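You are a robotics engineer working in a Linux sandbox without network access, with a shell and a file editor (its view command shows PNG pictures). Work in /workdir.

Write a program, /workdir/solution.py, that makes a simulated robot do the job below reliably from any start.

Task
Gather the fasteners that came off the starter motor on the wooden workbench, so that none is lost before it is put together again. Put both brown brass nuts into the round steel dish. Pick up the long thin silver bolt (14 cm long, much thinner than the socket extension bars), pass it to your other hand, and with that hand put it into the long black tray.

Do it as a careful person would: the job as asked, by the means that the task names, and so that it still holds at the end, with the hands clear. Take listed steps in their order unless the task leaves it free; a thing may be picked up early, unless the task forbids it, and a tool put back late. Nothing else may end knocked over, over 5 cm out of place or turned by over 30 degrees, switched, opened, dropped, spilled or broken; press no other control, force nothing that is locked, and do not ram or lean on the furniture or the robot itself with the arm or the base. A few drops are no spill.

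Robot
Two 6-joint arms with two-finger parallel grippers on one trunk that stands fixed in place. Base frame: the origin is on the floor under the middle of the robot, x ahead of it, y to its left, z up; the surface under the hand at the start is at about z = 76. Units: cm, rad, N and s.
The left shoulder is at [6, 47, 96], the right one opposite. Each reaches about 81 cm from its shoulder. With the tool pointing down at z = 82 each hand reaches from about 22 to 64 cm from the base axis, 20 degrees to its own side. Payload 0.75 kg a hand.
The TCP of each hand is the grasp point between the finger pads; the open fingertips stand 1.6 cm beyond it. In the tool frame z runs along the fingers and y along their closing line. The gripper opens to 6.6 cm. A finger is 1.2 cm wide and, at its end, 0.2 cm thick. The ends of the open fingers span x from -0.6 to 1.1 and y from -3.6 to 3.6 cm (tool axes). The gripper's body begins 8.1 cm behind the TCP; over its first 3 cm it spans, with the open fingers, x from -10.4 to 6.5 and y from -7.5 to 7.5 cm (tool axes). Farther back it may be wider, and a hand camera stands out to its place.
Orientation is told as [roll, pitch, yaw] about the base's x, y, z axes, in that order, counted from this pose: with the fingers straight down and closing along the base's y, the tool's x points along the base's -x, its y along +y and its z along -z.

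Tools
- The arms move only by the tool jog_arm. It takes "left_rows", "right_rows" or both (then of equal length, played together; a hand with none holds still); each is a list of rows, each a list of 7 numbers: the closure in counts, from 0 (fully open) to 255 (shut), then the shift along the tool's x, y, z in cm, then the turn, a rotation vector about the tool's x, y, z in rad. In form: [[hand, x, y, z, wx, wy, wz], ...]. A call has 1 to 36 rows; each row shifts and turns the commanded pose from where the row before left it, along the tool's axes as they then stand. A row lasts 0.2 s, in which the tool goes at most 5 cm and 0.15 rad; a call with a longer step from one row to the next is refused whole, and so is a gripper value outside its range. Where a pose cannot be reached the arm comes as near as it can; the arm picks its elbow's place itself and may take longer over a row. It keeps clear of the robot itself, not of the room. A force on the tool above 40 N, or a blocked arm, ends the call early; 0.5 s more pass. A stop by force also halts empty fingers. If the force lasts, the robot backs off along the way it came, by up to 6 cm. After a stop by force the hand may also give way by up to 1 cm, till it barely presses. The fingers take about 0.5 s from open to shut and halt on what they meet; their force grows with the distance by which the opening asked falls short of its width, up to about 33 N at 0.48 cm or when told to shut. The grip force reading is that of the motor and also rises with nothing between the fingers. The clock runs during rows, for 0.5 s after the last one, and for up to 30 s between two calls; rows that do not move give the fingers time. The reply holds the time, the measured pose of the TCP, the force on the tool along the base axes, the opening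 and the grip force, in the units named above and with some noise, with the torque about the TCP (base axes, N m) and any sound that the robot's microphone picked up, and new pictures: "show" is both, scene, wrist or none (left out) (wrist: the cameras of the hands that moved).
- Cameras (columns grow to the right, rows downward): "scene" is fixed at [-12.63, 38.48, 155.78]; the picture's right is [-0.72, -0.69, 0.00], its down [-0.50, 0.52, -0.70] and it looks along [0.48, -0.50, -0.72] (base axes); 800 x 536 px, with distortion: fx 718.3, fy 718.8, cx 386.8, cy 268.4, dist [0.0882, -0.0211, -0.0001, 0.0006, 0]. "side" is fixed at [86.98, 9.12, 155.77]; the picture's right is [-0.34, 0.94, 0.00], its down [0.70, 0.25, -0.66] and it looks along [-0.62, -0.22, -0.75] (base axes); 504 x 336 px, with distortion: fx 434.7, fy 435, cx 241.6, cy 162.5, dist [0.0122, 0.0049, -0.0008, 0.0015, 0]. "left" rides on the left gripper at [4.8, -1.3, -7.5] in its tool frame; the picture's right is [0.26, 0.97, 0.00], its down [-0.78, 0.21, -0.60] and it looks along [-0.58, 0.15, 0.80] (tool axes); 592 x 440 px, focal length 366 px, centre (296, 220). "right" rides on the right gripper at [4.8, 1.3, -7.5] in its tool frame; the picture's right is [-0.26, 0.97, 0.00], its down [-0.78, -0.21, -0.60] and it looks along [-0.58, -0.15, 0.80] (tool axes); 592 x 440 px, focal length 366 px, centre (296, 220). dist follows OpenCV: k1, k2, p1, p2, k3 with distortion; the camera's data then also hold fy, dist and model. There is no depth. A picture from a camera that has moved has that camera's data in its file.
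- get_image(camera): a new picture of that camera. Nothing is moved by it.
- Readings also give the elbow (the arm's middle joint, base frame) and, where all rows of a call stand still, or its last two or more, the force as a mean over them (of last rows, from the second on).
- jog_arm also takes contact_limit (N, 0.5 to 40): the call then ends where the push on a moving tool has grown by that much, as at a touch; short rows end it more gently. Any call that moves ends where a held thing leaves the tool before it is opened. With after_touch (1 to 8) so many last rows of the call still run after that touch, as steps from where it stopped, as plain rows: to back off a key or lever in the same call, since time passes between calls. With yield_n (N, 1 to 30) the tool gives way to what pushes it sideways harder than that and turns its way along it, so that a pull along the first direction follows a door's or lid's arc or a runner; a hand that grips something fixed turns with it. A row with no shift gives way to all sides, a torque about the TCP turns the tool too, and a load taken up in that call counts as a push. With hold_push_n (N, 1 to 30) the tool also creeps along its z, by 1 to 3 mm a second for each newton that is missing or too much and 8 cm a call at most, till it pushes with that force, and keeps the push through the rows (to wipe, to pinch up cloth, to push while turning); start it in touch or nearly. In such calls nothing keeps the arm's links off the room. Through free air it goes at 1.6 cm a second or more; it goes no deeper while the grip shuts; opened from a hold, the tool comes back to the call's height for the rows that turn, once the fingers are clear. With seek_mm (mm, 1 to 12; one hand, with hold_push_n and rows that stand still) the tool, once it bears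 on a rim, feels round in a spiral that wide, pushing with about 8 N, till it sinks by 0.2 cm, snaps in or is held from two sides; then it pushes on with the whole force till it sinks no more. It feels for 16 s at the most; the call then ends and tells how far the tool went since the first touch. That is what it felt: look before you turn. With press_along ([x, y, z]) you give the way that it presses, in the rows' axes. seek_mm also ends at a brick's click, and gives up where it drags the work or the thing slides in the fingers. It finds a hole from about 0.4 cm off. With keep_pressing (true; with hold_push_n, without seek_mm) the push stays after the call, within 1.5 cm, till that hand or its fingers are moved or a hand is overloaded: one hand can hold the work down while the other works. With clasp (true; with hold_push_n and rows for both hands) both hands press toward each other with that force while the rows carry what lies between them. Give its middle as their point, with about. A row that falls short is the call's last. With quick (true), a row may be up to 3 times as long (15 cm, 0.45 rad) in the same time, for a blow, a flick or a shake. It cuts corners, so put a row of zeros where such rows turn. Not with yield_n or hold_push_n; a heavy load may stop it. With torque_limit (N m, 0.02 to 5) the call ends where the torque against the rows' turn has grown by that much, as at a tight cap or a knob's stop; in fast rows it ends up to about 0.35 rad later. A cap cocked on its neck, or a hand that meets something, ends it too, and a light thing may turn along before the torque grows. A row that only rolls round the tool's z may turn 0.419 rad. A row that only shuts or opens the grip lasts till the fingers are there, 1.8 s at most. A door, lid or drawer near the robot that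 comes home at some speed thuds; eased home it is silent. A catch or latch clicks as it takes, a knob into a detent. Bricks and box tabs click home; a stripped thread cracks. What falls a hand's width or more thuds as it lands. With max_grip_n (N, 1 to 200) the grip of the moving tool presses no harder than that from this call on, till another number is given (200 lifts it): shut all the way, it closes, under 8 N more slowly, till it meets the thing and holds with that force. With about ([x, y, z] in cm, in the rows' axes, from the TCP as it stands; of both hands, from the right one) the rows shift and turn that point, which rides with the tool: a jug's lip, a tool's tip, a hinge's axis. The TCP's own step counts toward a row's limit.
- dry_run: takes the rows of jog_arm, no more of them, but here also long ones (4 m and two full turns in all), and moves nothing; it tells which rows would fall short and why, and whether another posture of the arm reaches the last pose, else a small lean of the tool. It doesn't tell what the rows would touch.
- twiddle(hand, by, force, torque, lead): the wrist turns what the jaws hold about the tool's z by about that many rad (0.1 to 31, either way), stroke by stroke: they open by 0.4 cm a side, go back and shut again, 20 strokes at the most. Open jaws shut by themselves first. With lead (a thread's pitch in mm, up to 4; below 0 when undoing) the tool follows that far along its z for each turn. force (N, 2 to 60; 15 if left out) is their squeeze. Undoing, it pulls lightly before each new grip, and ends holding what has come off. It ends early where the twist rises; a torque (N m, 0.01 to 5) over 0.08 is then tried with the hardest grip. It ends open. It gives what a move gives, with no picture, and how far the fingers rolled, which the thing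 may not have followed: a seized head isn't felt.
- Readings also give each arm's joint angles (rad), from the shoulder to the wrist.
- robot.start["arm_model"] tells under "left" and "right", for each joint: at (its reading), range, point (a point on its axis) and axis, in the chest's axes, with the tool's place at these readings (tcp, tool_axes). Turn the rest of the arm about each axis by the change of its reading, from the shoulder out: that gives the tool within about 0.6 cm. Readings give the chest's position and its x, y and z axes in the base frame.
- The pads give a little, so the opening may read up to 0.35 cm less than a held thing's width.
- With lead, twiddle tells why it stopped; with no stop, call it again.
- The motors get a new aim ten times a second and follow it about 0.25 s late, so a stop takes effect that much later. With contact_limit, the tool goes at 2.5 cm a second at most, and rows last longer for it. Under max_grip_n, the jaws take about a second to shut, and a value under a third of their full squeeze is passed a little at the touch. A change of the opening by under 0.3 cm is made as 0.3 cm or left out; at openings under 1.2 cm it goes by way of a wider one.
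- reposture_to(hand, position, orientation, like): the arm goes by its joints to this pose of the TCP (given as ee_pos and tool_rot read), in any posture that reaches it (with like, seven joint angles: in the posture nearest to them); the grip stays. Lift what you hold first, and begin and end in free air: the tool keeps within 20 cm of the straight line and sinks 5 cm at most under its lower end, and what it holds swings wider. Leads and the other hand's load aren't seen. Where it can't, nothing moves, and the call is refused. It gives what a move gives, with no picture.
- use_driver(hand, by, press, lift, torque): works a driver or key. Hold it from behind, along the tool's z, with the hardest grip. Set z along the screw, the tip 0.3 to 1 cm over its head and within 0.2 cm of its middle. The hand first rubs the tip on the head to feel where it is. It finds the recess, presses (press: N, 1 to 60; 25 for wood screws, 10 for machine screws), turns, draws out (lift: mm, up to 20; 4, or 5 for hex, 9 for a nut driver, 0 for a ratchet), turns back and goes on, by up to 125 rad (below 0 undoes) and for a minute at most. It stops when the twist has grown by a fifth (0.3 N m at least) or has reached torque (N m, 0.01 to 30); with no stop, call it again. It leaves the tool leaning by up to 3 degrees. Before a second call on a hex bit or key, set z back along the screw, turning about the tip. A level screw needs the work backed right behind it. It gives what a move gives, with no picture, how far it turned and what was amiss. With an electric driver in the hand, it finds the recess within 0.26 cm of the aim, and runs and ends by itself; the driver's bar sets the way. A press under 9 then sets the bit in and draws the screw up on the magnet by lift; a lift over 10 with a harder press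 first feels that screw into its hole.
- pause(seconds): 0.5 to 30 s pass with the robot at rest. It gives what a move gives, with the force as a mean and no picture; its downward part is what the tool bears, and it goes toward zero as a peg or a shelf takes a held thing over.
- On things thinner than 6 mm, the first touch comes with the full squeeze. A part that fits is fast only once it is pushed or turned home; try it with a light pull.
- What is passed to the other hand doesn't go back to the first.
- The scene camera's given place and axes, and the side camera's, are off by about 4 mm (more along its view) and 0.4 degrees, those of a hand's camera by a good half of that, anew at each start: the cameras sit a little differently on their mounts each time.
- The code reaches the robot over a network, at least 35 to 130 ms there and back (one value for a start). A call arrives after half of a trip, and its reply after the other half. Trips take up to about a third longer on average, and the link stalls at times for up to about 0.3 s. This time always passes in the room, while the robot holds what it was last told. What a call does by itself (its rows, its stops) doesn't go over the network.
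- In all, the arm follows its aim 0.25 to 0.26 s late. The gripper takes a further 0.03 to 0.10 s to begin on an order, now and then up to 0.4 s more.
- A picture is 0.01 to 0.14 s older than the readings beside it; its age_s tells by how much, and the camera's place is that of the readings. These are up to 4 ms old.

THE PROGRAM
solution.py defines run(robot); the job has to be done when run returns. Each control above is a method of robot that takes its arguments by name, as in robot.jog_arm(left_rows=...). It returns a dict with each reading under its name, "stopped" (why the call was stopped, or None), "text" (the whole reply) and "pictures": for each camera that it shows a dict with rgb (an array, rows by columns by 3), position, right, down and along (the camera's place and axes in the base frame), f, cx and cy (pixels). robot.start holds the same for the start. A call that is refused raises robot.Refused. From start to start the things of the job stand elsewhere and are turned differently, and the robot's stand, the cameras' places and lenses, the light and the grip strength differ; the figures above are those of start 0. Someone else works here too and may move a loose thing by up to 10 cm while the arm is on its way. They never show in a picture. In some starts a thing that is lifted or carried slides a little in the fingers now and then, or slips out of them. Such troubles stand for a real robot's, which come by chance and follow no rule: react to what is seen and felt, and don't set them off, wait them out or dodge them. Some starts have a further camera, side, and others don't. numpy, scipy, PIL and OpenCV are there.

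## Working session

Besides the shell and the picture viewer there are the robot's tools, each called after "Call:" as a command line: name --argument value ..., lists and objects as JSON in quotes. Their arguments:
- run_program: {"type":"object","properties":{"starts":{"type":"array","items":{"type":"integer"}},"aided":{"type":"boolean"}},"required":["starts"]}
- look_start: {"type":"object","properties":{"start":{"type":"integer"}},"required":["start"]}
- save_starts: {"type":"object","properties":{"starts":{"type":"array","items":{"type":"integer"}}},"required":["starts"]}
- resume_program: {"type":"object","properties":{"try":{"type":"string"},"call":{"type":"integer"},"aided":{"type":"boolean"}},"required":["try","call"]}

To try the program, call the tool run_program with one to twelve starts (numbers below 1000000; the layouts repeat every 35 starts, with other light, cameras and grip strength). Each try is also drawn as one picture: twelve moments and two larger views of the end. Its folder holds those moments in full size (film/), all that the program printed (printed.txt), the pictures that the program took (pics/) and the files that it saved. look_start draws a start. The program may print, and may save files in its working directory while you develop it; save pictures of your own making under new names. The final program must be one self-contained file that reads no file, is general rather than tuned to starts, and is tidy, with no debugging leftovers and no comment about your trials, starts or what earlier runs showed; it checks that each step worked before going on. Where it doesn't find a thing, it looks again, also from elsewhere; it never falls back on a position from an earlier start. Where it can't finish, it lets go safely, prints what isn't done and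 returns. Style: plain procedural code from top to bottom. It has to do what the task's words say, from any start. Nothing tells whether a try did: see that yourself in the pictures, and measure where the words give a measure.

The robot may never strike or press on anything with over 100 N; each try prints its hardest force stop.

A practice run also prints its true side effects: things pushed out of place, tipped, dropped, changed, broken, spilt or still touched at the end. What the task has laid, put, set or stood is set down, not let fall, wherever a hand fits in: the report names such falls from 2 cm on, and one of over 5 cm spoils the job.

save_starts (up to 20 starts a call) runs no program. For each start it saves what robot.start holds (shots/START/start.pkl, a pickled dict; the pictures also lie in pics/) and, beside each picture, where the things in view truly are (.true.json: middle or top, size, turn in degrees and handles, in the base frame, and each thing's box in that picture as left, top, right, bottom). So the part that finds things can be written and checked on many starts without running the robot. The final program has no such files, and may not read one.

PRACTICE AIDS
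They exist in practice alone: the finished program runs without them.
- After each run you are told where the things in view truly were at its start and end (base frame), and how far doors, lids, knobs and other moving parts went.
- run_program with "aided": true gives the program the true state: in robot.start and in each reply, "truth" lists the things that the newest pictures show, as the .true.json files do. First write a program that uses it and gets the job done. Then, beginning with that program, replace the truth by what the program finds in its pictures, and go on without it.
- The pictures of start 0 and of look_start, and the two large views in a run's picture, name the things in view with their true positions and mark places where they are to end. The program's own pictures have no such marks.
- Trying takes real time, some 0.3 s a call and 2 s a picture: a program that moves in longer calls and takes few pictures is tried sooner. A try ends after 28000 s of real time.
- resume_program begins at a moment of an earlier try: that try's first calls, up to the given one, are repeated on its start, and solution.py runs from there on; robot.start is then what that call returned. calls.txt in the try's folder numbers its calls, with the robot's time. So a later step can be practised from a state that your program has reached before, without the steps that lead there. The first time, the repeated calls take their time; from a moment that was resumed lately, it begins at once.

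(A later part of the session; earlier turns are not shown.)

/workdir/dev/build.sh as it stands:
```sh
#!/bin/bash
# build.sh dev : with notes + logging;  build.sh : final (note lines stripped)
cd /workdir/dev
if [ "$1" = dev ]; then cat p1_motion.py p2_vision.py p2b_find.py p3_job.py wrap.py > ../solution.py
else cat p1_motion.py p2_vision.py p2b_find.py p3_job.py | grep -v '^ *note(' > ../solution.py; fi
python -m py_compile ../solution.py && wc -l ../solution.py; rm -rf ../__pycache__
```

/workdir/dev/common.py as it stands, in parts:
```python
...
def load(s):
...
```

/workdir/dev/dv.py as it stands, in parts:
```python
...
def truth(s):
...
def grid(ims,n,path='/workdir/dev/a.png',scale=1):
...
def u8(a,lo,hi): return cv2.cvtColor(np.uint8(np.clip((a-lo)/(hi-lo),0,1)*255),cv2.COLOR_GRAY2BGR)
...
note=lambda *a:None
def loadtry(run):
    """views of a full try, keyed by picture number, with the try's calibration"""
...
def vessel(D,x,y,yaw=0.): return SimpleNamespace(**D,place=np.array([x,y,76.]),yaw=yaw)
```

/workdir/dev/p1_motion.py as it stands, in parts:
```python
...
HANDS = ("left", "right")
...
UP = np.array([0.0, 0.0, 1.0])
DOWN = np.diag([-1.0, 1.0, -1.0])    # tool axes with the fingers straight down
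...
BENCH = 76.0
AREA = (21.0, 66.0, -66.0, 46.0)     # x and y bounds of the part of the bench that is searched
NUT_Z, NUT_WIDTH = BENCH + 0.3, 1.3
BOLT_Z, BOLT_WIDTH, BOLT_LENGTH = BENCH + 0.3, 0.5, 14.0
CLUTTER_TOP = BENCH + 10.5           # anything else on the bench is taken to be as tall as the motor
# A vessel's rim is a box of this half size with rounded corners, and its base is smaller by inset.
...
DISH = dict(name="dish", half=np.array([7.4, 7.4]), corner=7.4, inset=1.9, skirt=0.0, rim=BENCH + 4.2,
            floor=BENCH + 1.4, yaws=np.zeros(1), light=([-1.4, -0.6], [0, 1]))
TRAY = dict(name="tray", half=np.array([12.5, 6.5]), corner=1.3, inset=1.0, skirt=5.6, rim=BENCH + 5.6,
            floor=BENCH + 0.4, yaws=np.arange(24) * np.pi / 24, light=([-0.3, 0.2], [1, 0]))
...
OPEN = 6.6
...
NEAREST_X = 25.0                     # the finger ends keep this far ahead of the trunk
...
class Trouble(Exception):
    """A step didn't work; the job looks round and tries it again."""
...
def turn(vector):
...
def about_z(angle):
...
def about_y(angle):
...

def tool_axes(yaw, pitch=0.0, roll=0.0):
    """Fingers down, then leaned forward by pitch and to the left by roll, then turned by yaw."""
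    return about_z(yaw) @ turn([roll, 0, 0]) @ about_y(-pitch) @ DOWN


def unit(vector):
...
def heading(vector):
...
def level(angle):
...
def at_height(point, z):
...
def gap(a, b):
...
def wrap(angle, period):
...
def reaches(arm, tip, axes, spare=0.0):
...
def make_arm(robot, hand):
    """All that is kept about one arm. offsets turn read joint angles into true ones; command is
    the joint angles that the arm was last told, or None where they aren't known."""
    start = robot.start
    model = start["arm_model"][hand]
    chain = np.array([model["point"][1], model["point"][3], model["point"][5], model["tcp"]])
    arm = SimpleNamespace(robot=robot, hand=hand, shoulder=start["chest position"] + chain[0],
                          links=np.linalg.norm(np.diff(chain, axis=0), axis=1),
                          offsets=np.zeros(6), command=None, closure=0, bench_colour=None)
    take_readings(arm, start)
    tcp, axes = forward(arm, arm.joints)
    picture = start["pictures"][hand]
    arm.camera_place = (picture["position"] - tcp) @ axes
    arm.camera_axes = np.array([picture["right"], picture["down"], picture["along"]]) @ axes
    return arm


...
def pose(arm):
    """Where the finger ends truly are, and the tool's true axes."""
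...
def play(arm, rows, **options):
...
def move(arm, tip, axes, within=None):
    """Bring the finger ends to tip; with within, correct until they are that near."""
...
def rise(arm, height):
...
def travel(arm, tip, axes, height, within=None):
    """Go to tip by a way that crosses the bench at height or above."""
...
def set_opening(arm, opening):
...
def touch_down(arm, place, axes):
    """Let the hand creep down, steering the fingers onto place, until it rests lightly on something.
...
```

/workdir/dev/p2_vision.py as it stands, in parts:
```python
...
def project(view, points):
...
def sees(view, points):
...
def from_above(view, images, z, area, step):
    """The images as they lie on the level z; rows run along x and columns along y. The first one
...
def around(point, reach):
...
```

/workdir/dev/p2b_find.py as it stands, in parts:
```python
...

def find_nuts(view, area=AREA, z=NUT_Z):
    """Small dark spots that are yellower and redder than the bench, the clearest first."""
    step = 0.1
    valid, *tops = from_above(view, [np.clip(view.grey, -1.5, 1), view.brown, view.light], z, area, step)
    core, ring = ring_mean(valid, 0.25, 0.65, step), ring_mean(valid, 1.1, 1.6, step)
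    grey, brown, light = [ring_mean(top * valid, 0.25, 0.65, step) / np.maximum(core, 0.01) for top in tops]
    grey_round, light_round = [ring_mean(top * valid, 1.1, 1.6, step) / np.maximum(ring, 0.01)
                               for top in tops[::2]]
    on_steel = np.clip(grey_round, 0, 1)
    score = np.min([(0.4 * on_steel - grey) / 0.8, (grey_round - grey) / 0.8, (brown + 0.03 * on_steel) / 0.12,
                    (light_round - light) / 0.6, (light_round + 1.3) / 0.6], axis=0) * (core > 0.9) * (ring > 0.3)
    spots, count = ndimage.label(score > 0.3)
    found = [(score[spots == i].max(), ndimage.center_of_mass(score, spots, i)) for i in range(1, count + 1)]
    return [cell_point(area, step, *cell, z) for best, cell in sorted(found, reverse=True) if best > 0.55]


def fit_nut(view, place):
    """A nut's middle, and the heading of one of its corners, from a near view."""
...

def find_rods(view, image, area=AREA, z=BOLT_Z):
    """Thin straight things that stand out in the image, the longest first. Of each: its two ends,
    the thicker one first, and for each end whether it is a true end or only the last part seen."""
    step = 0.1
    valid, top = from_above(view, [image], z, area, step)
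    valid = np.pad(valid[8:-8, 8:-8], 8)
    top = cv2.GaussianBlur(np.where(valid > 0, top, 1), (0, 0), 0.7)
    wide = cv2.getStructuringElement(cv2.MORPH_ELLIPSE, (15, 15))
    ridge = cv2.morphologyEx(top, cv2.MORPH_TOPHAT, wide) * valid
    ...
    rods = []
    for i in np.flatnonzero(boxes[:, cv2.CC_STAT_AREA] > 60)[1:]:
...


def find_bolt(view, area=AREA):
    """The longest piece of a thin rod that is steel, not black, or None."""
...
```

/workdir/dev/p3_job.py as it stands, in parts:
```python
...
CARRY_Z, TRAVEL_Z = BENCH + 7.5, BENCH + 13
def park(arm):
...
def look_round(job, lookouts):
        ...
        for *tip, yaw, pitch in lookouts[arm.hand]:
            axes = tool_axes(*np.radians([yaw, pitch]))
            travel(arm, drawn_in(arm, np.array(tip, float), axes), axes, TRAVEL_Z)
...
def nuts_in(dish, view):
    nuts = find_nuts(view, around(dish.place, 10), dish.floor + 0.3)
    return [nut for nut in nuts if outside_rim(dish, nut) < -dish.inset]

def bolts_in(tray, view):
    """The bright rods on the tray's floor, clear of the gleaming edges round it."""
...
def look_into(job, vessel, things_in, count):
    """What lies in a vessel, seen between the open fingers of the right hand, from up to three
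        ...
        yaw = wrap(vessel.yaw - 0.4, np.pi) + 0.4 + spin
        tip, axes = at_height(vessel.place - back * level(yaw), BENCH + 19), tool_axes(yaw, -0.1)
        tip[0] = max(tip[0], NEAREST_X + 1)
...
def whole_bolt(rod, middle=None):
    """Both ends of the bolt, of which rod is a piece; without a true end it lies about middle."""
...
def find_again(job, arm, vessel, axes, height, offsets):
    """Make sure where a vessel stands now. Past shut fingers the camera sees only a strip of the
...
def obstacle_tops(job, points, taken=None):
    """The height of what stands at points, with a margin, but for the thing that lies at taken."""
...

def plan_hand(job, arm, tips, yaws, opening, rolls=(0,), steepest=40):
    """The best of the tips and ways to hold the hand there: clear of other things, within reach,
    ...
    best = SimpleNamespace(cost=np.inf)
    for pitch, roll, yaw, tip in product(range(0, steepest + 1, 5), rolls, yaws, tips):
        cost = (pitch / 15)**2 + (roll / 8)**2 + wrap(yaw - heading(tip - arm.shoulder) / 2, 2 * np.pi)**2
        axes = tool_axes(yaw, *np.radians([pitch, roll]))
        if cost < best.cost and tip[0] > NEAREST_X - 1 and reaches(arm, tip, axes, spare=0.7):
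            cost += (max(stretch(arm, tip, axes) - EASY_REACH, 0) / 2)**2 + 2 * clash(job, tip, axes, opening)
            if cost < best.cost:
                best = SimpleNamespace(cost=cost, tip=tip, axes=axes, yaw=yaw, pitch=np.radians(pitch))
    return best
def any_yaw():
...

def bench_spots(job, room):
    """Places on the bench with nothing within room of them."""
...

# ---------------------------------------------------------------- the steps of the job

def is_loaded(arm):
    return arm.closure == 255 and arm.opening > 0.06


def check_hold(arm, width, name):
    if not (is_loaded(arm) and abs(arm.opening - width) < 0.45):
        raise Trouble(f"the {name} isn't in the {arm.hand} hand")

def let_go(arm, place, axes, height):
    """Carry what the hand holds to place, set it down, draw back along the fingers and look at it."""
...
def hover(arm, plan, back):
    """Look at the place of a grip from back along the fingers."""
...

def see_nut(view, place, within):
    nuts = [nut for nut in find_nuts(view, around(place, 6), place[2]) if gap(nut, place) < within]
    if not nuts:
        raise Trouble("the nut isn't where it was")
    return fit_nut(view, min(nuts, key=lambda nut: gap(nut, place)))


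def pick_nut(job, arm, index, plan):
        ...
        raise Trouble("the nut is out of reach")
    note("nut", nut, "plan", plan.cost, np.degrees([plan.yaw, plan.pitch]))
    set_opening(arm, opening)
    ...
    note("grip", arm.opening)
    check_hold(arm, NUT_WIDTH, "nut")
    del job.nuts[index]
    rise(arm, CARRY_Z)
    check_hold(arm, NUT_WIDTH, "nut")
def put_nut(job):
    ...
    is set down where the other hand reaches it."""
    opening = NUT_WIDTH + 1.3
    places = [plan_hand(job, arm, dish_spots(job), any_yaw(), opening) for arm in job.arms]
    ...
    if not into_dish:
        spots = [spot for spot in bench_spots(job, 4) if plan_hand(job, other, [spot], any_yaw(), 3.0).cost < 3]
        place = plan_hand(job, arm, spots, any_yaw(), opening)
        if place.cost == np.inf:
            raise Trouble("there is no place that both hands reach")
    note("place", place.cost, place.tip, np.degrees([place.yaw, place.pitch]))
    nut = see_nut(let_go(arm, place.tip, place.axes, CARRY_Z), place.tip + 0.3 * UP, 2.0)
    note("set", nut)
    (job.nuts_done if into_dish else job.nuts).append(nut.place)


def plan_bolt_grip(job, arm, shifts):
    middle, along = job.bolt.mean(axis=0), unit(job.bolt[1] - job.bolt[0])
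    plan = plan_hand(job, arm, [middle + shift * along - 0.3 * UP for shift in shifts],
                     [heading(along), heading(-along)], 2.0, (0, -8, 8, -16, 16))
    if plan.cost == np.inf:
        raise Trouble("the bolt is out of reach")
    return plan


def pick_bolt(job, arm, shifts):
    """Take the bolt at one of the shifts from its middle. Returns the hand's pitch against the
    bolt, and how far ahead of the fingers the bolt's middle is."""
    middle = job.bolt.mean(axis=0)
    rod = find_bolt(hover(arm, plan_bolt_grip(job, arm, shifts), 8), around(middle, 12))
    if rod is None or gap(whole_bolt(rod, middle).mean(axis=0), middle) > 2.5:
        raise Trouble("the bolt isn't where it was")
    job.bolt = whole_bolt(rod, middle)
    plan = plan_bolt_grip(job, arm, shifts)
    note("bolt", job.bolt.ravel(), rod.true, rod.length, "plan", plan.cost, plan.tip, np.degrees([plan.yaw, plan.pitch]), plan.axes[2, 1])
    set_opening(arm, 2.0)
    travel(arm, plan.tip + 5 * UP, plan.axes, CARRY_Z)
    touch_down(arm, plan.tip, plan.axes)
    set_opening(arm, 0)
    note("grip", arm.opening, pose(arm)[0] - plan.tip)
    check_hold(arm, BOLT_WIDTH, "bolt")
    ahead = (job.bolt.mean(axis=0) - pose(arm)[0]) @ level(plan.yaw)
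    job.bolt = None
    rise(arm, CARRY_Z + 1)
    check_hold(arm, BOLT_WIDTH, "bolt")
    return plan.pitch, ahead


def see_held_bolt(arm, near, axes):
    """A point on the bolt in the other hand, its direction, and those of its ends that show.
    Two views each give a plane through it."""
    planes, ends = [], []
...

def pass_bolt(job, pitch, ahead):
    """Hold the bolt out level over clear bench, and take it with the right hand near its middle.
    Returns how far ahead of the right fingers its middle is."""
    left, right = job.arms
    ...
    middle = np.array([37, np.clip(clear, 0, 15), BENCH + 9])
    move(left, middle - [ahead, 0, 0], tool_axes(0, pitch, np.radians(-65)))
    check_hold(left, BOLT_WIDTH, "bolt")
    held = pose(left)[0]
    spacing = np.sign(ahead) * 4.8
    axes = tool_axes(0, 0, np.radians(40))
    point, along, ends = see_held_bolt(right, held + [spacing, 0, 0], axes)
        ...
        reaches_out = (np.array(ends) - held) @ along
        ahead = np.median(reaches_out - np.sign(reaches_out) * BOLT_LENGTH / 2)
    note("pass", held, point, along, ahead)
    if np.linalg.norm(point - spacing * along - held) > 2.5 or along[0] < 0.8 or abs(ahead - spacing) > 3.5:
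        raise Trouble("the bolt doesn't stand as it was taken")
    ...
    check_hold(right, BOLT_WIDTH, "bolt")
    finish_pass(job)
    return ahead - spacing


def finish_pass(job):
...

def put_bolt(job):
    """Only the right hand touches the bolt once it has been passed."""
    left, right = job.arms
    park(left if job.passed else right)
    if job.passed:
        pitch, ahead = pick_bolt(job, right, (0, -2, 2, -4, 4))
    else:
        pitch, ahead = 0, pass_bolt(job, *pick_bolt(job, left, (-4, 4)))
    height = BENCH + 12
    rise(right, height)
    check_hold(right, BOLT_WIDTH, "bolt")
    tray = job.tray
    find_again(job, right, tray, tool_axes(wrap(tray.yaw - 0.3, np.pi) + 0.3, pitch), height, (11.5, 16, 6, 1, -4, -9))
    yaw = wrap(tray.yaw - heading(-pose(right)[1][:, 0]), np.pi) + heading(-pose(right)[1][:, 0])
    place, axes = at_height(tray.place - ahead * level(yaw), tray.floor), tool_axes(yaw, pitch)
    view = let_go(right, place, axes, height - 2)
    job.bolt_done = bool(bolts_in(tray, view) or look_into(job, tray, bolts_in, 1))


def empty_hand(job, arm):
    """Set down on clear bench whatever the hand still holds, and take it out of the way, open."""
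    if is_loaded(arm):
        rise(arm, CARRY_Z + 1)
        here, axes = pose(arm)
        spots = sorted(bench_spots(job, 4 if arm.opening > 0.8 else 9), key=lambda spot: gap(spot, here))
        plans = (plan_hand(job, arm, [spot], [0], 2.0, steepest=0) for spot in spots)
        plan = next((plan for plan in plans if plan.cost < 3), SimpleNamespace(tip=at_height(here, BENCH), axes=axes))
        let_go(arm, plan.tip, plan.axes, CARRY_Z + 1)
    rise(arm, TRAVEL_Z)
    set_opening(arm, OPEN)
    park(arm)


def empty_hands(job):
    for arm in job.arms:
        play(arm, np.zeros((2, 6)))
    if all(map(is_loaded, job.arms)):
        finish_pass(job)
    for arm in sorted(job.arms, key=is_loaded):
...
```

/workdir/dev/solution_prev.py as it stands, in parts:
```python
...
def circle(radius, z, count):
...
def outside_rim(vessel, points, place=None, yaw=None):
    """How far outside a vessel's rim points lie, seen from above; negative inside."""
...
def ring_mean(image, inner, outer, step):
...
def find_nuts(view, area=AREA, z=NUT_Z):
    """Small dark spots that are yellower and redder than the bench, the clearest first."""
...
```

View /workdir/runs/014_start107/film.png

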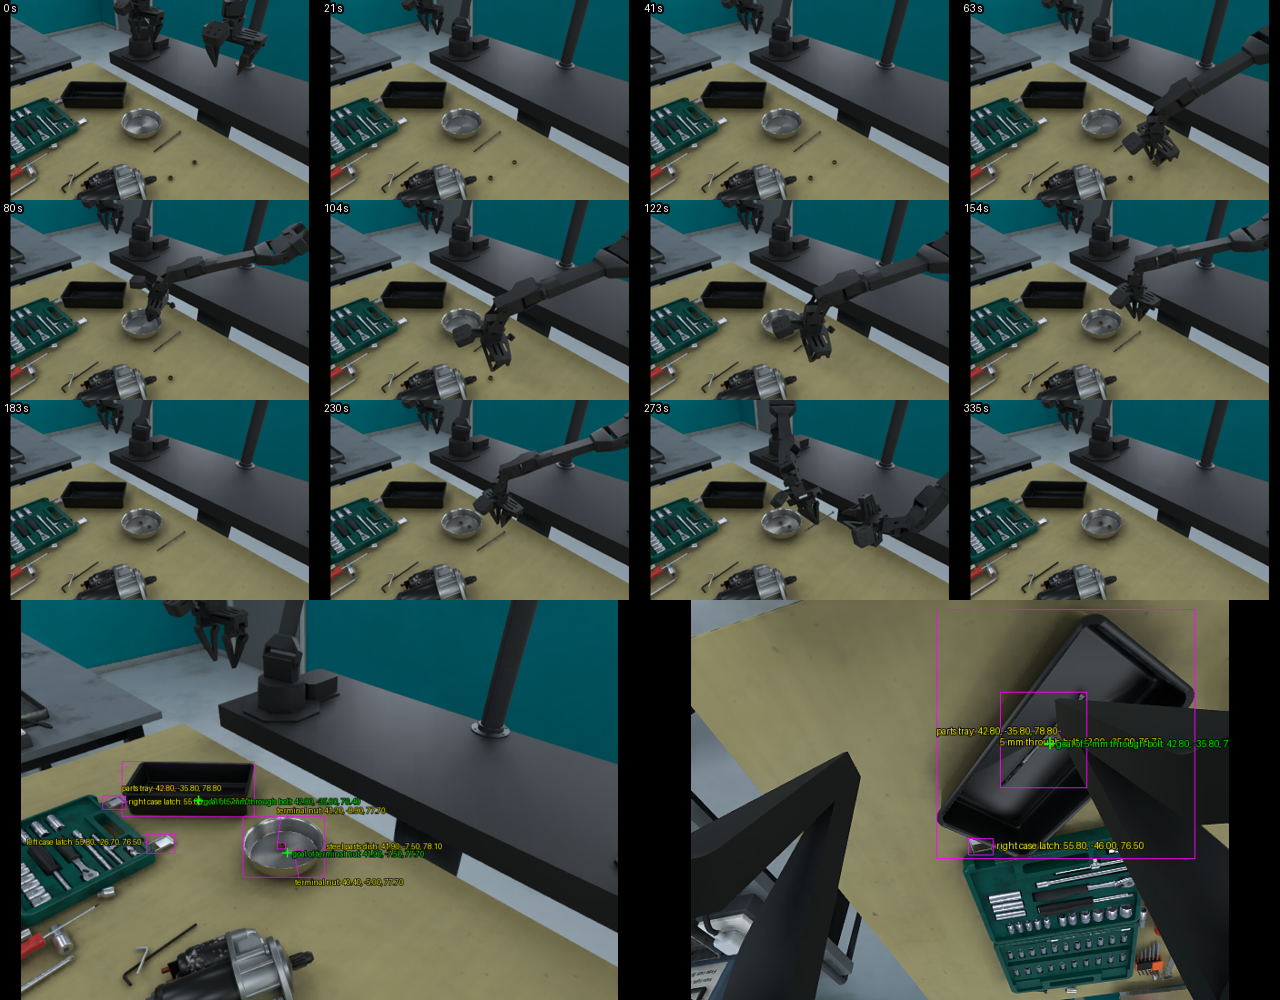

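```bash
cd /workdir && grep -E "TROUBLE|down" runs/014_start106/out.txt | head -4; cat > dev/t5.py <<'E'
exec(open('/workdir/dev/dv.py').read())
log,A,V=loadtry('014_start106')
n=[k for k,v in V.items() if v.call<75][-1]; v=V[n]; print(n,v.call)
p=np.array([38.33,-10.4,77.7]); print(project(v,p),sees(v,p),find_nuts(v,around(p,6),77.7))
im=v.rgb[:,:,::-1].copy(); cv2.circle(im,tuple(project(v,p).astype(int)),25,(0,0,255))
grid([im,u8(v.grey*v.valid,-1.5,1.5),u8(v.brown,-0.3,0.3),u8(v.light,-2,1)],2,scale=0.8)
E
python dev/t5.py
```

```text
47 down [0.02 -0.00 0.41]
64 down [0.08 -0.06 0.73]
69 TROUBLE the nut isn't where it was
113 down [-0.06 -0.01 0.53]
84 69
[293.17  66.67] [ True] []
```

View /workdir/dev/a.png

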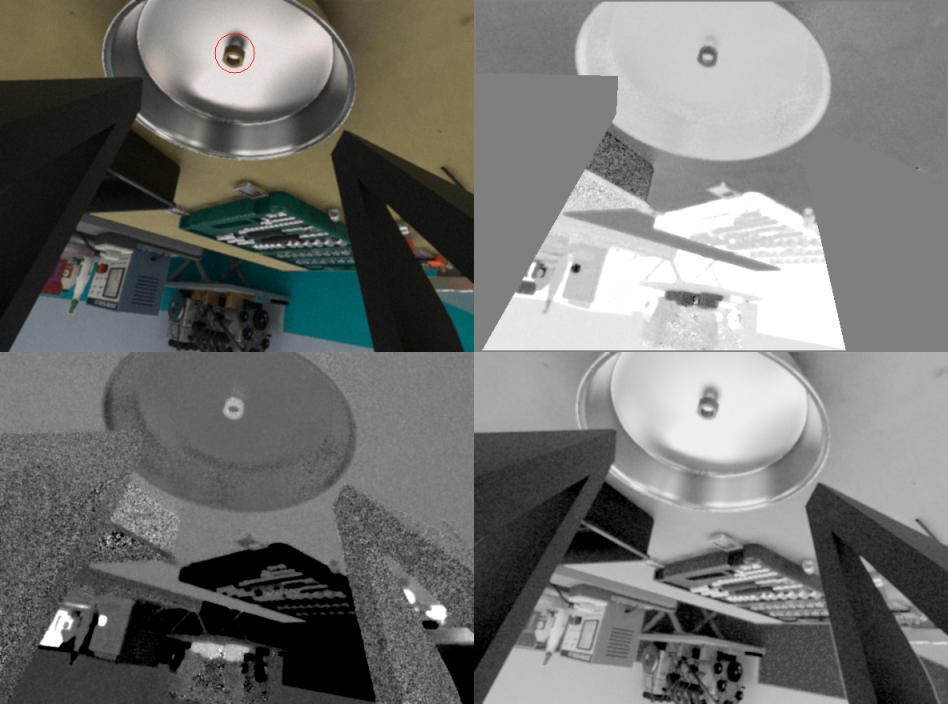

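```bash
cd /workdir && cat > dev/t6.py <<'E'
exec(open('/workdir/dev/dv.py').read())
import re,os
def terms(view,area,z):
    step=0.1
    valid, *tops = from_above(view, [np.clip(view.grey, -1.5, 1), view.brown, view.light], z, area, step)
    core, ring = ring_mean(valid, 0.25, 0.65, step), ring_mean(valid, 1.1, 1.6, step)
    grey, brown, light = [ring_mean(top * valid, 0.25, 0.65, step) / np.maximum(core, 0.01) for top in tops]
    gr, br, lr = [ring_mean(top * valid, 1.1, 1.6, step) / np.maximum(ring, 0.01) for top in tops]
    return np.array([grey,gr,brown,br,light,lr]),(core > 0.9) * (ring > 0.3)
rows=[]
for run in sorted(os.listdir('/workdir/runs')):
    if run<'012': continue
    txt=open(f'/workdir/runs/{run}/out.txt').read()
    log,A,V=loadtry(run); s=int(run.split('start')[1])
    d=np.array([float(x) for x in re.search(r'survey dish \[(\S+) (\S+)',txt).groups()]+[77.7]); D=vessel(DISH,*d[:2])
    first=int(re.search(r'(\d+) place [^\n]*77\.40',txt).group(1))
    for n,v in V.items():
        if not sees(v,d)[0] or gap(v.origin,d)>2*(v.origin[2]-77.7): continue
        area=around(d,10); T,ok=terms(v,area,77.7)
        cells=np.indices(ok.shape).transpose(1,2,0)*0.1+[area[0],area[2]]
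        ok=ok&(outside_rim(D,cells)<-1.9)
        sc=np.min([(T[1]-T[0])/0.8,(T[2]+0.03)/0.12,(T[5]-T[4])/0.6],axis=0)*ok
        for k in range(3):
            i=np.unravel_index(np.argmax(sc),sc.shape)
            if sc[i]<0.15: break
            rows.append((run,n,v.call>first,sc[i],*T[:,i[0],i[1]],v.origin[2]-77.7,*cells[i]))
            sc[np.linalg.norm(cells-cells[i],axis=2)<1.5]=0
pickle.dump(rows,open('/workdir/dev/rows.pkl','wb'))
def old(r): g,gr,b,br,l,lr=r[4:10]; o=np.clip(gr,0,1); return min((0.4*o-g)/0.8,(gr-g)/0.8,(b+0.03*o)/0.12,(lr-l)/0.6,(lr+1.3)/0.6)
print(len(rows),'empty-dish hits',[ (r[0],r[1],round(r[3],2)) for r in rows if not r[2]])
for r in sorted(rows,key=old):
    if old(r)<0.75: print(r[0][2:],r[1],f'old {old(r):.2f} sc {r[3]:.2f} |',np.array(r[4:]))
E
python dev/t6.py | cut -c1-150
```

```text
184 empty-dish hits [('012_start15', 13, np.float32(0.31)), ('012_start15', 13, np.float32(0.19)), ('012_start52', 13, np.float32(0.29)), ('012_start5
2_start7 33 old -0.02 sc 0.21 | [ 0.15  0.32 -0.   -0.02 -0.33 -0.18 14.76 32.23 -1.3 ]
2_start52 347 old 0.13 sc 0.26 | [-0.06  0.29  0.01 -0.02 -0.41 -0.25 29.74 46.43 -7.33]
2_start52 68 old 0.13 sc 0.19 | [-0.11  0.18  0.01 -0.01 -0.46 -0.35 29.49 45.13 -6.93]
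2_start15 13 old 0.13 sc 0.31 | [ -0.1    0.25   0.01  -0.02  -0.41  -0.22  30.25  46.8  -12.4 ]
3_start56 124 old 0.14 sc 0.21 | [-0.03  0.19  0.02 -0.   -0.43 -0.3  30.79 45.6  -6.63]
2_start52 132 old 0.14 sc 0.21 | [-0.12  0.17  0.01 -0.01 -0.47 -0.35 29.39 44.93 -6.93]
4_start103 13 old 0.14 sc 0.20 | [-0.03  0.27  0.01 -0.01 -0.46 -0.33 30.72 44.9  -1.6 ]
2_start52 183 old 0.14 sc 0.23 | [-0.13  0.18  0.01 -0.01 -0.47 -0.33 29.07 44.93 -7.03]
3_start56 13 old 0.14 sc 0.31 | [-0.02  0.23  0.03 -0.   -0.4  -0.2  30.87 47.1  -6.83]
4_start108 35 old 0.14 sc 0.26 | [-0.05  0.21  0.01 -0.01 -0.29 -0.14 14.87 41.03  6.8 ]
2_start15 13 old 0.15 sc 0.19 | [ -0.1    0.2    0.01  -0.01  -0.41  -0.3   30.25  45.3  -12.  ]
2_start52 68 old 0.15 sc 0.28 | [-0.11  0.26  0.01 -0.02 -0.44 -0.27 29.49 46.63 -7.33]
4_start103 216 old 0.15 sc 0.35 | [ -0.13   0.19   0.01  -0.01  -0.47  -0.26  18.95  45.6  -11.8 ]
3_start56 13 old 0.15 sc 0.24 | [-0.04  0.19  0.02  0.   -0.44 -0.29 30.87 45.5  -6.53]
3_start52 13 old 0.15 sc 0.25 | [-0.02  0.3   0.01 -0.02 -0.39 -0.25 30.74 46.47 -7.3 ]
2_start52 13 old 0.16 sc 0.19 | [-0.11  0.18  0.01 -0.01 -0.45 -0.34 30.17 44.73 -6.83]
2_start52 269 old 0.16 sc 0.21 | [-0.13  0.18  0.01 -0.01 -0.47 -0.34 29.73 45.03 -6.93]
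4_start106 65 old 0.16 sc 0.73 | [  0.2    0.82   0.06  -0.05  -0.75   0.57  11.33  42.2  -10.97]
2_start15 148 old 0.16 sc 0.35 | [ -0.1    0.25   0.01  -0.01  -0.42  -0.21  30.32  46.9  -12.4 ]
4_start108 35 old 0.16 sc 0.37 | [-0.1   0.19  0.01 -0.01 -0.31 -0.09 14.87 40.13  5.6 ]
3_start52 13 old 0.17 sc 0.19 | [-0.12  0.17  0.01 -0.01 -0.48 -0.36 30.74 44.77 -6.7 ]
2_start52 13 old 0.17 sc 0.29 | [-0.09  0.29  0.01 -0.02 -0.42 -0.25 30.17 46.63 -7.33]
2_start52 269 old 0.18 sc 0.25 | [-0.08  0.28  0.01 -0.02 -0.41 -0.26 29.73 46.73 -7.43]
2_start52 132 old 0.18 sc 0.26 | [-0.08  0.28  0.01 -0.01 -0.41 -0.26 29.39 46.53 -7.43]
3_start56 124 old 0.19 sc 0.36 | [-0.06  0.23  0.03 -0.   -0.42 -0.2  30.79 47.3  -6.93]
4_start102 234 old 0.19 sc 0.32 | [-0.19  0.17  0.02 -0.01 -0.41 -0.22 18.52 43.33 -1.43]
4_start108 35 old 0.19 sc 0.35 | [-0.09  0.19  0.02 -0.01 -0.32 -0.11 14.87 39.33  3.8 ]
3_start56 264 old 0.20 sc 0.41 | [ -0.19   0.14   0.02  -0.01  -0.47  -0.17  18.88  43.7  -16.13]
2_start52 183 old 0.21 sc 0.29 | [-0.06  0.3   0.02 -0.01 -0.4  -0.22 29.07 46.93 -7.63]
4_start107 188 old 0.23 sc 0.80 | [ 0.2   0.97  0.07 -0.04 -0.35  0.75 31.92 40.77 -9.03]
4_start106 262 old 0.26 sc 0.34 | [ -0.23   0.15   0.03  -0.01  -0.42  -0.22  18.92  42.4  -15.37]
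4_start107 190 old 0.29 sc 0.83 | [ 0.16  0.98  0.07 -0.04 -0.35  0.73 25.91 40.07 -5.03]
4_start107 188 old 0.33 sc 0.84 | [ 0.13  0.98  0.07 -0.04 -0.34  0.72 31.92 39.97 -5.03]
3_start56 124 old 0.40 sc 0.84 | [ -0.03   0.72   0.08  -0.04  -0.76  -0.25  30.79  44.9  -12.93]
4_start103 136 old 0.42 sc 0.71 | [ 0.06  1.    0.06 -0.07 -0.24  0.27 13.77 43.9  -5.8 ]
2_start52 354 old 0.44 sc 1.12 | [  0.     0.9    0.1   -0.09  -0.45   0.91  30.33  42.83 -11.13]
4_start106 84 old 0.54 sc 1.00 | [ -0.07   0.9    0.09  -0.06  -0.37   0.66  14.59  38.5  -10.67]
4_start107 190 old 0.61 sc 0.99 | [-0.09  0.99  0.09 -0.05 -0.54  0.67 25.91 40.87 -9.03]
4_start107 135 old 0.70 sc 0.97 | [-0.17  0.98  0.09 -0.06 -0.47  0.57 14.66 40.97 -8.63]
2_start96 209 old 0.72 sc 0.90 | [ -0.2    0.93   0.08  -0.09  -0.66   0.2   34.08  36.9  -21.93]
2_start15 156 old 0.73 sc 0.87 | [ -0.19   1.     0.07  -0.06  -0.53   0.35  30.56  42.7  -19.8 ]
```

```bash
cd /workdir && python - <<'E'
import pickle,glob
print({(c,tuple(k for k in ('dist','model') if k in p),p.get('model')) for f in glob.glob('shots/*/start.pkl') for c,p in pickle.load(open(f,'rb'))['pictures'].items()})
def rep(a,b):
    global s
    assert s.count(a)==1,(s.count(a),a)
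    s=s.replace(a,b)
p='dev/p1_motion.py'; s=open(p).read()
rep('''CLUTTER_TOP''','''GRIPS = {"nut": (0.4, 1.8), "bolt": (0.06, 0.9)}    # the openings read with each in the fingers
CLUTTER_TOP''')
rep('''NUT_Z, NUT_WIDTH = BENCH + 0.3, 1.3
BOLT_Z, BOLT_WIDTH, BOLT_LENGTH = BENCH + 0.3, 0.5, 14.0
''','''LYING_Z = BENCH + 0.3                # the middle of a nut or the bolt on the bench
BOLT_LENGTH = 14.0
''')
rep('''the joint angles that the arm was last told, or None where they aren't known."""''','''the joint angles that the arm was last told, or None where they aren't known. A held bolt lies
    level with the hand at pitch, and its middle is ahead of the fingers by ahead."""''')
rep("closure=0, bench_colour=None)","closure=0, pitch=0, ahead=0.0, bench_colour=None)")
open(p,'w').write(s)

p='dev/p2b_find.py'; s=open(p).read()
rep('''def find_nuts(view, area=AREA, z=NUT_Z):
    """Small dark spots that are yellower and redder than the bench, the clearest first."""''','''def find_nuts(view, area=AREA, z=LYING_Z, palest=0.4):
    """Small dark spots that are yellower and redder than the bench, the clearest first.
    palest is how grey one may look with steel round it."""''')
rep("(0.4 * on_steel - grey)","(palest * on_steel - grey)")
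rep("z=BOLT_Z","z=LYING_Z")
open(p,'w').write(s)

p='dev/p3_job.py'; s=open(p).read()
rep("dish.floor + 0.3)\n","dish.floor + 0.3, palest=1)\n")
rep("rolls=(0,), steepest=40):","rolls=(0,), pitches=range(0, 41, 5)):")
rep("product(range(0, steepest + 1, 5), rolls, yaws, tips)","product(pitches, rolls, yaws, tips)")
rep("        axes = tool_axes(yaw, *np.radians([pitch, roll]))\n        if cost < best.cost and tip[0] > NEAREST_X - 1 and reaches","        axes = tool_axes(yaw, pitch, roll)\n        if cost < best.cost and tip[0] > NEAREST_X - 1 and reaches")
rep("pitch=np.radians(pitch))","pitch=pitch)")
a=s.index('def bench_spots('); b=s.index('# ---------------------------------------------------------------- the steps')
s=s[:a]+'''def bench_spots(job, arm, yaw=0.0, length=0.0):
    """Places on the bench where the arm could easily pick up a thing that lies along yaw."""
    spots = [np.array([x, y, BENCH]) for x in range(29, 50, 3) for y in range(-54, 37, 3)]
    line = np.outer(np.linspace(-0.5, 0.5, 9), length * level(yaw))
    room = np.concatenate([line + offset for radius in range(5) for offset in circle(radius, 0, 16)])
    return [spot for spot in spots if reaches(arm, spot, tool_axes(yaw, 15), spare=3)
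            and min(spot[0] + line[:, 0]) > NEAREST_X and not obstacle_tops(job, spot + room).any()]


'''+s[b:]
rep('''    return arm.closure == 255 and arm.opening > 0.06


def check_hold(arm, width, name):
    if not (is_loaded(arm) and abs(arm.opening - width) < 0.45):
''','''    return arm.closure == 255 and arm.opening > GRIPS["bolt"][0]


def check_hold(arm, name):
    if not GRIPS[name][0] < arm.opening < GRIPS[name][1]:
''')
s=s.replace(', NUT_WIDTH, "nut")',', "nut")').replace(', BOLT_WIDTH, "bolt")',', "bolt")')
rep("opening = NUT_WIDTH + 1.3","opening = 2.6")
rep('''        spots = [spot for spot in bench_spots(job, 4) if plan_hand(job, other, [spot], any_yaw(), 3.0).cost < 3]
''','''        spots = bench_spots(job, other, heading(job.dish.place - other.shoulder))
''')
rep('''    nut = see_nut(let_go(arm, place.tip, place.axes, CARRY_Z), place.tip + 0.3 * UP, 2.0)
    note("set", nut)
    (job.nuts_done if into_dish else job.nuts).append(nut.place)
''','''    view = let_go(arm, place.tip, place.axes, CARRY_Z)
    if into_dish:
        job.nuts_done.append(nearest_nut(nuts_in(job.dish, view), place.tip, 2.0))
    else:
        job.nuts.append(see_nut(view, place.tip + 0.3 * UP, 2.0).place)
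''')
rep('''def see_nut(view, place, within):
    nuts = [nut for nut in find_nuts(view, around(place, 6), place[2]) if gap(nut, place) < within]
    if not nuts:
        raise Trouble("the nut isn't where it was")
    return fit_nut(view, min(nuts, key=lambda nut: gap(nut, place)))
''','''def nearest_nut(nuts, place, within):
    if not any(gap(nut, place) < within for nut in nuts):
        raise Trouble("the nut isn't seen where it should be")
    return min(nuts, key=lambda nut: gap(nut, place))


def see_nut(view, place, within):
    return fit_nut(view, nearest_nut(find_nuts(view, around(place, 6), place[2]), place, within))
''')
rep('''    del job.nuts[index]
''','''    arm.pitch, arm.ahead = 0, 0.0
    del job.nuts[index]
''')
a=s.index('def plan_bolt_grip('); b=s.index('def see_held_bolt(')
s=s[:a]+'''def plan_bolt_grip(job, arm, shifts):
    """The best grip at one of the shifts from the bolt's middle or, if they are awkward, near an end."""
    middle, along = job.bolt.mean(axis=0), unit(job.bolt[1] - job.bolt[0])
    plan, near_end = [plan_hand(job, arm, [middle + shift * along - 0.3 * UP for shift in choice],
                                [heading(along), heading(-along)], 2.0, rolls=(0, -8, 8, -16, 16, -24, 24))
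                      for choice in (shifts, (-5.5, 5.5))]
    plan = plan if plan.cost < near_end.cost + 4 else near_end
    if plan.cost == np.inf:
        raise Trouble("the bolt is out of reach")
    return plan


def pick_bolt(job, arm, shifts):
    middle = job.bolt.mean(axis=0)
    rod = find_bolt(hover(arm, plan_bolt_grip(job, arm, shifts), 8), around(middle, 12))
    if rod is None or gap(whole_bolt(rod, middle).mean(axis=0), middle) > 2.5:
        raise Trouble("the bolt isn't where it was")
    job.bolt = whole_bolt(rod, middle)
    plan = plan_bolt_grip(job, arm, shifts)
    note("bolt", job.bolt.ravel(), rod.true, rod.length, "plan", plan.cost, plan.tip, np.degrees(plan.yaw), plan.pitch, plan.axes[2, 1])
    set_opening(arm, 2.0)
    travel(arm, plan.tip + 5 * UP, plan.axes, CARRY_Z)
    foot = touch_down(arm, plan.tip, plan.axes)
    # Under a hand that leans sideways, the lower finger rises as it shuts; the hand is to follow it down.
    play(arm, [np.r_[-abs(plan.axes[2, 1]) * UP @ plan.axes, 0, 0, 0]])
    set_opening(arm, 0)
    note("grip", arm.opening, pose(arm)[0] - plan.tip)
    arm.pitch, arm.ahead = plan.pitch, (job.bolt.mean(axis=0) - foot) @ level(plan.yaw)
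    check_hold(arm, "bolt")
    job.bolt = None
    rise(arm, CARRY_Z + 1)
    check_hold(arm, "bolt")


'''+s[b:]
rep('''def pass_bolt(job, pitch, ahead):
    """Hold the bolt out level over clear bench, and take it with the right hand near its middle.
    Returns how far ahead of the right fingers its middle is."""''','''def pass_bolt(job):
    """Hold the bolt out level over clear bench, and take it with the right hand near its middle."""''')
rep("move(left, middle - [ahead, 0, 0], tool_axes(0, pitch, np.radians(-65)))","move(left, middle - [left.ahead, 0, 0], tool_axes(0, left.pitch, -65))")
rep("np.sign(ahead) * 4.8","np.sign(left.ahead) * 4.8")
rep("tool_axes(0, 0, np.radians(40))","tool_axes(0, 0, 40)")
rep('''        ahead = np.median(reaches_out - np.sign(reaches_out) * BOLT_LENGTH / 2)
    note("pass", held, point, along, ahead)
''','''        left.ahead = np.median(reaches_out - np.sign(reaches_out) * BOLT_LENGTH / 2)
    right.pitch, right.ahead = 0, left.ahead - spacing
    note("pass", held, point, along, left.ahead, len(ends))
''')
rep("abs(ahead - spacing) > 3.5","abs(right.ahead) > 3.5")
rep("    finish_pass(job)\n    return ahead - spacing\n","    finish_pass(job)\n")
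a=s.index('def put_bolt('); b=s.index('def empty_hands(')
s=s[:a]+'''def put_bolt(job):
    """Only the right hand touches the bolt once it has been passed."""
    (left, right), tray, height = job.arms, job.tray, BENCH + 12
    park(left if job.passed else right)
    if job.passed:
        pick_bolt(job, right, (0, -2, 2, -4, 4))
    else:
        pick_bolt(job, left, (-4, 4))
        pass_bolt(job)
    if right.pitch > 15:
        raise Trouble("the hand leans too far to enter the tray; the bolt has to be taken from nearer")
    rise(right, height)
    check_hold(right, "bolt")
    yaw = wrap(tray.yaw - 0.3, np.pi) + 0.3
    find_again(job, right, tray, tool_axes(yaw, right.pitch), height, (11.5, 16, 6, 1, -4, -9))
    yaw += wrap(tray.yaw - yaw, np.pi)
    place = at_height(tray.place - right.ahead * level(yaw), tray.floor)
    view = let_go(right, place, tool_axes(yaw, right.pitch), height - 2)
    job.bolt_done = bool(bolts_in(tray, view) or look_into(job, tray, bolts_in, 1))


def empty_hand(job, arm):
    """Set down on clear bench whatever the hand still holds, and take it out of the way, open."""
    if is_loaded(arm):
        length = BOLT_LENGTH if arm.opening < GRIPS["nut"][0] else 0
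        plans = [plan_hand(job, arm, [spot - arm.ahead * level(yaw) for spot in bench_spots(job, arm, yaw, length)],
                           [yaw], 2.0, pitches=[arm.pitch]) for yaw in np.radians([0, 30, -30, 60, -60, 90])]
        plan = min(plans, key=lambda plan: plan.cost)
        if plan.cost == np.inf:
            plan.tip, plan.axes = at_height(pose(arm)[0], BENCH), tool_axes(0, arm.pitch)
        note("empty", arm.hand, plan.cost, plan.tip)
        let_go(arm, plan.tip, plan.axes, BENCH + 10)
    rise(arm, TRAVEL_Z)
    set_opening(arm, OPEN)
    park(arm)


'''+s[b:]
rep("tool_axes(*np.radians([yaw, pitch]))","tool_axes(np.radians(yaw), pitch)")
rep("tool_axes(yaw, -0.1)","tool_axes(yaw, -6)")
s=s.replace("np.degrees([plan.yaw, plan.pitch])","np.degrees(plan.yaw), plan.pitch").replace("np.degrees([place.yaw, place.pitch])","np.degrees(place.yaw), place.pitch")
open(p,'w').write(s)
p='dev/p1_motion.py'; s=open(p).read()
rep('''def tool_axes(yaw, pitch=0.0, roll=0.0):
    """Fingers down, then leaned forward by pitch and to the left by roll, then turned by yaw."""
    return about_z(yaw) @ turn([roll, 0, 0]) @ about_y(-pitch) @ DOWN''','''def tool_axes(yaw, pitch=0, roll=0):
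    """Fingers down, leaned forward by pitch and to the left by roll (in degrees), then turned by yaw."""
    return about_z(yaw) @ turn([np.radians(roll), 0, 0]) @ about_y(-np.radians(pitch)) @ DOWN''')
open(p,'w').write(s)
E
grep -n "tool_axes(\|NUT_Z\|BOLT_Z\|_WIDTH" dev/p*.py | cut -c1-170
cat > dev/t7.py <<'E'
exec(open('/workdir/dev/dv.py').read())
import time
log,cal=pickle.load(open('/workdir/runs/010_start24/log.pkl','rb'))
A=[make_arm(SimpleNamespace(start=log[0][2]),h) for h in HANDS]
f=lambda a,p:f'{p.cost:4.1f} p{p.pitch:2d} r{np.degrees(np.arcsin(p.axes[2,1])):3.0f} y{np.degrees(p.yaw):3.0f} ({p.tip[0]:.0f},{p.tip[1]:.0f})' if p.cost<np.inf else '-'
for s in range(0,35):
    T=truth(s); t=time.time()
    job=SimpleNamespace(arms=A,dish=vessel(DISH,*T.dish[:2]),tray=vessel(TRAY,*T.tray[:2],np.radians(T.trayyaw)),nuts=[],nuts_done=[],bolt=None)
    cells=np.indices((90,224)).transpose(1,2,0)*0.5+[AREA[0],AREA[2]]
    job.clutter=(cells[...,0]>T.bolt[0]+15)&(abs(cells[...,1]-T.bolt[1]-6)<9)|(cells[...,0]>T.bolt[0]+13)&(abs(cells[...,1]-T.bolt[1]+40)<17)
    y=np.clip(max(v.place[1]+v.half[0] for v in (job.dish,job.tray))+6,0,15)
    job.bolt=np.array([37,y,76.3])+np.outer([-7,7],[1,0,0])
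    try: o=f(A[1],plan_bolt_grip(job,A[1],(0,-2,2,-4,4)))
    except Trouble: o='-'
    job.bolt=None; t1=time.time()
    plans=[plan_hand(job,A[1],[sp-4*level(yaw) for sp in bench_spots(job,A[1],yaw,14)],[yaw],2.0,pitches=[30]) for yaw in np.radians([0,30,-30,60,-60,90])]
    t2=time.time(); rel=plan_hand(job,A[0],bench_spots(job,A[1],heading(job.dish.place-A[1].shoulder)),any_yaw(),2.6) if s in (12,15,26,17) else None
    print(s,'repick',o,'| set',f(A[1],min(plans,key=lambda p:p.cost)),f'{t1-t:.1f}s {t2-t1:.1f}s',('relay '+f(0,rel)+f' {time.time()-t2:.1f}s') if rel else '')
E
python dev/t7.py
```

```text
{('side', ('dist', 'model'), 'radial'), ('right', (), None), ('scene', ('dist', 'model'), 'radial'), ('left', (), None)}
dev/p1_motion.py:68:def tool_axes(yaw, pitch=0, roll=0):
dev/p3_job.py:27:            axes = tool_axes(np.radians(yaw), pitch)
dev/p3_job.py:52:        tip, axes = at_height(vessel.place - back * level(yaw), BENCH + 19), tool_axes(yaw, -6)
dev/p3_job.py:192:        axes = tool_axes(yaw, pitch, roll)
dev/p3_job.py:215:    return [spot for spot in spots if reaches(arm, spot, tool_axes(yaw, 15), spare=3)
dev/p3_job.py:378:    move(left, middle - [left.ahead, 0, 0], tool_axes(0, left.pitch, -65))
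dev/p3_job.py:382:    axes = tool_axes(0, 0, 40)
dev/p3_job.py:427:    find_again(job, right, tray, tool_axes(yaw, right.pitch), height, (11.5, 16, 6, 1, -4, -9))
dev/p3_job.py:430:    view = let_go(right, place, tool_axes(yaw, right.pitch), height - 2)
dev/p3_job.py:442:            plan.tip, plan.axes = at_height(pose(arm)[0], BENCH), tool_axes(0, arm.pitch)
0 repick  9.8 p20 r 16 y  0 (33,12) | set  4.2 p30 r  0 y 60 (27,6) 0.0s 0.2s 
1 repick  1.3 p10 r  0 y  0 (33,2) | set  4.0 p30 r  0 y 30 (32,-2) 0.0s 0.2s 
2 repick  2.9 p15 r  8 y  0 (33,6) | set  4.0 p30 r  0 y 30 (32,1) 0.0s 0.2s 
3 repick 15.8 p20 r 24 y  0 (33,15) | set  4.2 p30 r  0 y 60 (27,6) 0.0s 0.2s 
4 repick  0.5 p 5 r  0 y  0 (33,0) | set  4.0 p30 r  0 y 30 (35,1) 0.0s 0.2s 
5 repick 14.0 p20 r 24 y  0 (33,14) | set  4.2 p30 r  0 y 60 (27,6) 0.0s 0.2s 
6 repick 18.1 p30 r 24 y  0 (33,15) | set  4.0 p30 r  0 y 30 (44,-8) 0.0s 0.2s 
7 repick  4.9 p20 r  8 y  0 (33,8) | set  4.1 p30 r  0 y  0 (37,-21) 0.0s 0.2s 
8 repick 15.8 p20 r 24 y  0 (33,15) | set  4.2 p30 r  0 y 60 (27,6) 0.0s 0.2s 
9 repick  2.1 p10 r  8 y  0 (33,5) | set  4.0 p30 r  0 y 30 (32,1) 0.0s 0.2s 
10 repick 10.8 p20 r 16 y  0 (33,12) | set  4.0 p30 r  0 y 30 (29,4) 0.0s 0.2s 
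11 repick 15.6 p20 r 24 y  0 (33,15) | set  4.2 p30 r  0 y  0 (37,-12) 0.0s 0.2s 
12 repick  0.5 p 5 r  0 y  0 (33,0) | set  4.0 p30 r  0 y 30 (29,-8) 0.0s 0.2s relay  0.0 p 0 r  0 y-30 (32,3) 0.1s
13 repick  0.5 p 5 r  0 y  0 (33,0) | set  4.0 p30 r  0 y 30 (35,1) 0.0s 0.1s 
14 repick  5.9 p15 r 16 y  0 (33,9) | set  4.0 p30 r  0 y 30 (32,1) 0.0s 0.2s 
15 repick  0.5 p 5 r  0 y  0 (33,0) | set  4.0 p30 r  0 y 30 (29,-8) 0.0s 0.2s relay  0.0 p 0 r  0 y-30 (32,3) 0.1s
16 repick  3.3 p15 r  8 y  0 (33,6) | set  4.0 p30 r  0 y 30 (29,1) 0.0s 0.1s 
17 repick  0.8 p10 r  0 y  0 (33,1) | set  4.0 p30 r  0 y 30 (32,-2) 0.0s 0.2s relay  0.0 p 0 r  0 y-30 (32,3) 0.1s
18 repick  6.8 p15 r 16 y  0 (33,10) | set  4.4 p30 r  0 y 30 (41,-56) 0.0s 0.2s 
19 repick 15.9 p10 r 24 y  0 (33,14) | set  4.0 p30 r  0 y 30 (44,-5) 0.0s 0.2s 
20 repick 15.8 p20 r 24 y  0 (33,15) | set  4.2 p30 r  0 y 60 (27,6) 0.0s 0.2s 
21 repick  1.4 p 5 r  8 y  0 (33,2) | set  4.0 p30 r  0 y 30 (32,-2) 0.0s 0.1s 
22 repick  8.0 p20 r 16 y  0 (33,11) | set  4.0 p30 r  0 y 30 (29,4) 0.0s 0.2s 
23 repick  2.3 p10 r  8 y  0 (33,5) | set  4.0 p30 r  0 y 30 (32,1) 0.0s 0.1s 
24 repick  7.7 p15 r 16 y  0 (33,10) | set  4.3 p30 r  0 y-30 (44,-46) 0.0s 0.2s 
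25 repick  1.0 p10 r  0 y  0 (33,2) | set  4.0 p30 r  0 y 30 (35,1) 0.0s 0.1s 
26 repick  0.5 p 5 r  0 y  0 (33,0) | set  4.0 p30 r  0 y 30 (29,-8) 0.0s 0.2s relay  0.0 p 0 r  0 y-30 (32,3) 0.1s
27 repick  6.8 p15 r 16 y  0 (33,10) | set  4.0 p30 r  0 y 30 (29,4) 0.0s 0.1s 
28 repick  1.6 p 5 r  8 y  0 (33,3) | set  4.0 p30 r  0 y 30 (32,1) 0.0s 0.1s 
29 repick  0.6 p 5 r  0 y  0 (33,0) | set  4.0 p30 r  0 y 30 (32,-2) 0.0s 0.1s 
30 repick 15.8 p20 r 24 y  0 (33,15) | set  4.3 p30 r  0 y-30 (44,-46) 0.0s 0.2s 
31 repick 15.8 p20 r 24 y  0 (33,15) | set  4.2 p30 r  0 y  0 (37,-12) 0.0s 0.2s 
32 repick 15.8 p20 r 24 y  0 (33,15) | set  4.2 p30 r  0 y 60 (27,6) 0.0s 0.1s 
33 repick  3.8 p15 r  8 y  0 (33,7) | set  4.0 p30 r  0 y 30 (32,1) 0.0s 0.1s 
34 repick 15.8 p20 r 24 y  0 (33,15) | set  4.2 p30 r  0 y 60 (27,6) 0.0s 0.2s 
```

```bash
cd /workdir && dev/build.sh dev && cat > dev/fault.py <<'E'


# ---- development only: faults that exercise the recovery paths
_survey, _finish, _N = survey, finish_pass, {'s': 0, 'p': 0}
def survey(job):
    _survey(job); _N['s'] += 1
    if _N['s'] == 1:
        sign = 1 if job.dish.place[1] > -8 else -1
        job.dish.place = job.dish.place + [4 * sign, -6 * sign, 0]
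    if _N['s'] > 1 and not _N.get('t') and job.passed:
        _N['t'] = 0; job.tray.place = job.tray.place + [-5, -6, 0] if _N.setdefault('k', 0) < 2 else job.tray.place; _N['k'] += 1
def finish_pass(job):
    _finish(job); _N['p'] += 1
    if _N['p'] == 1:
        set_opening(job.arms[1], 2.0); raise Trouble('test drop')
E
cat dev/fault.py >> solution.py; python -m py_compile solution.py
```

```text
1168 ../solution.py
```

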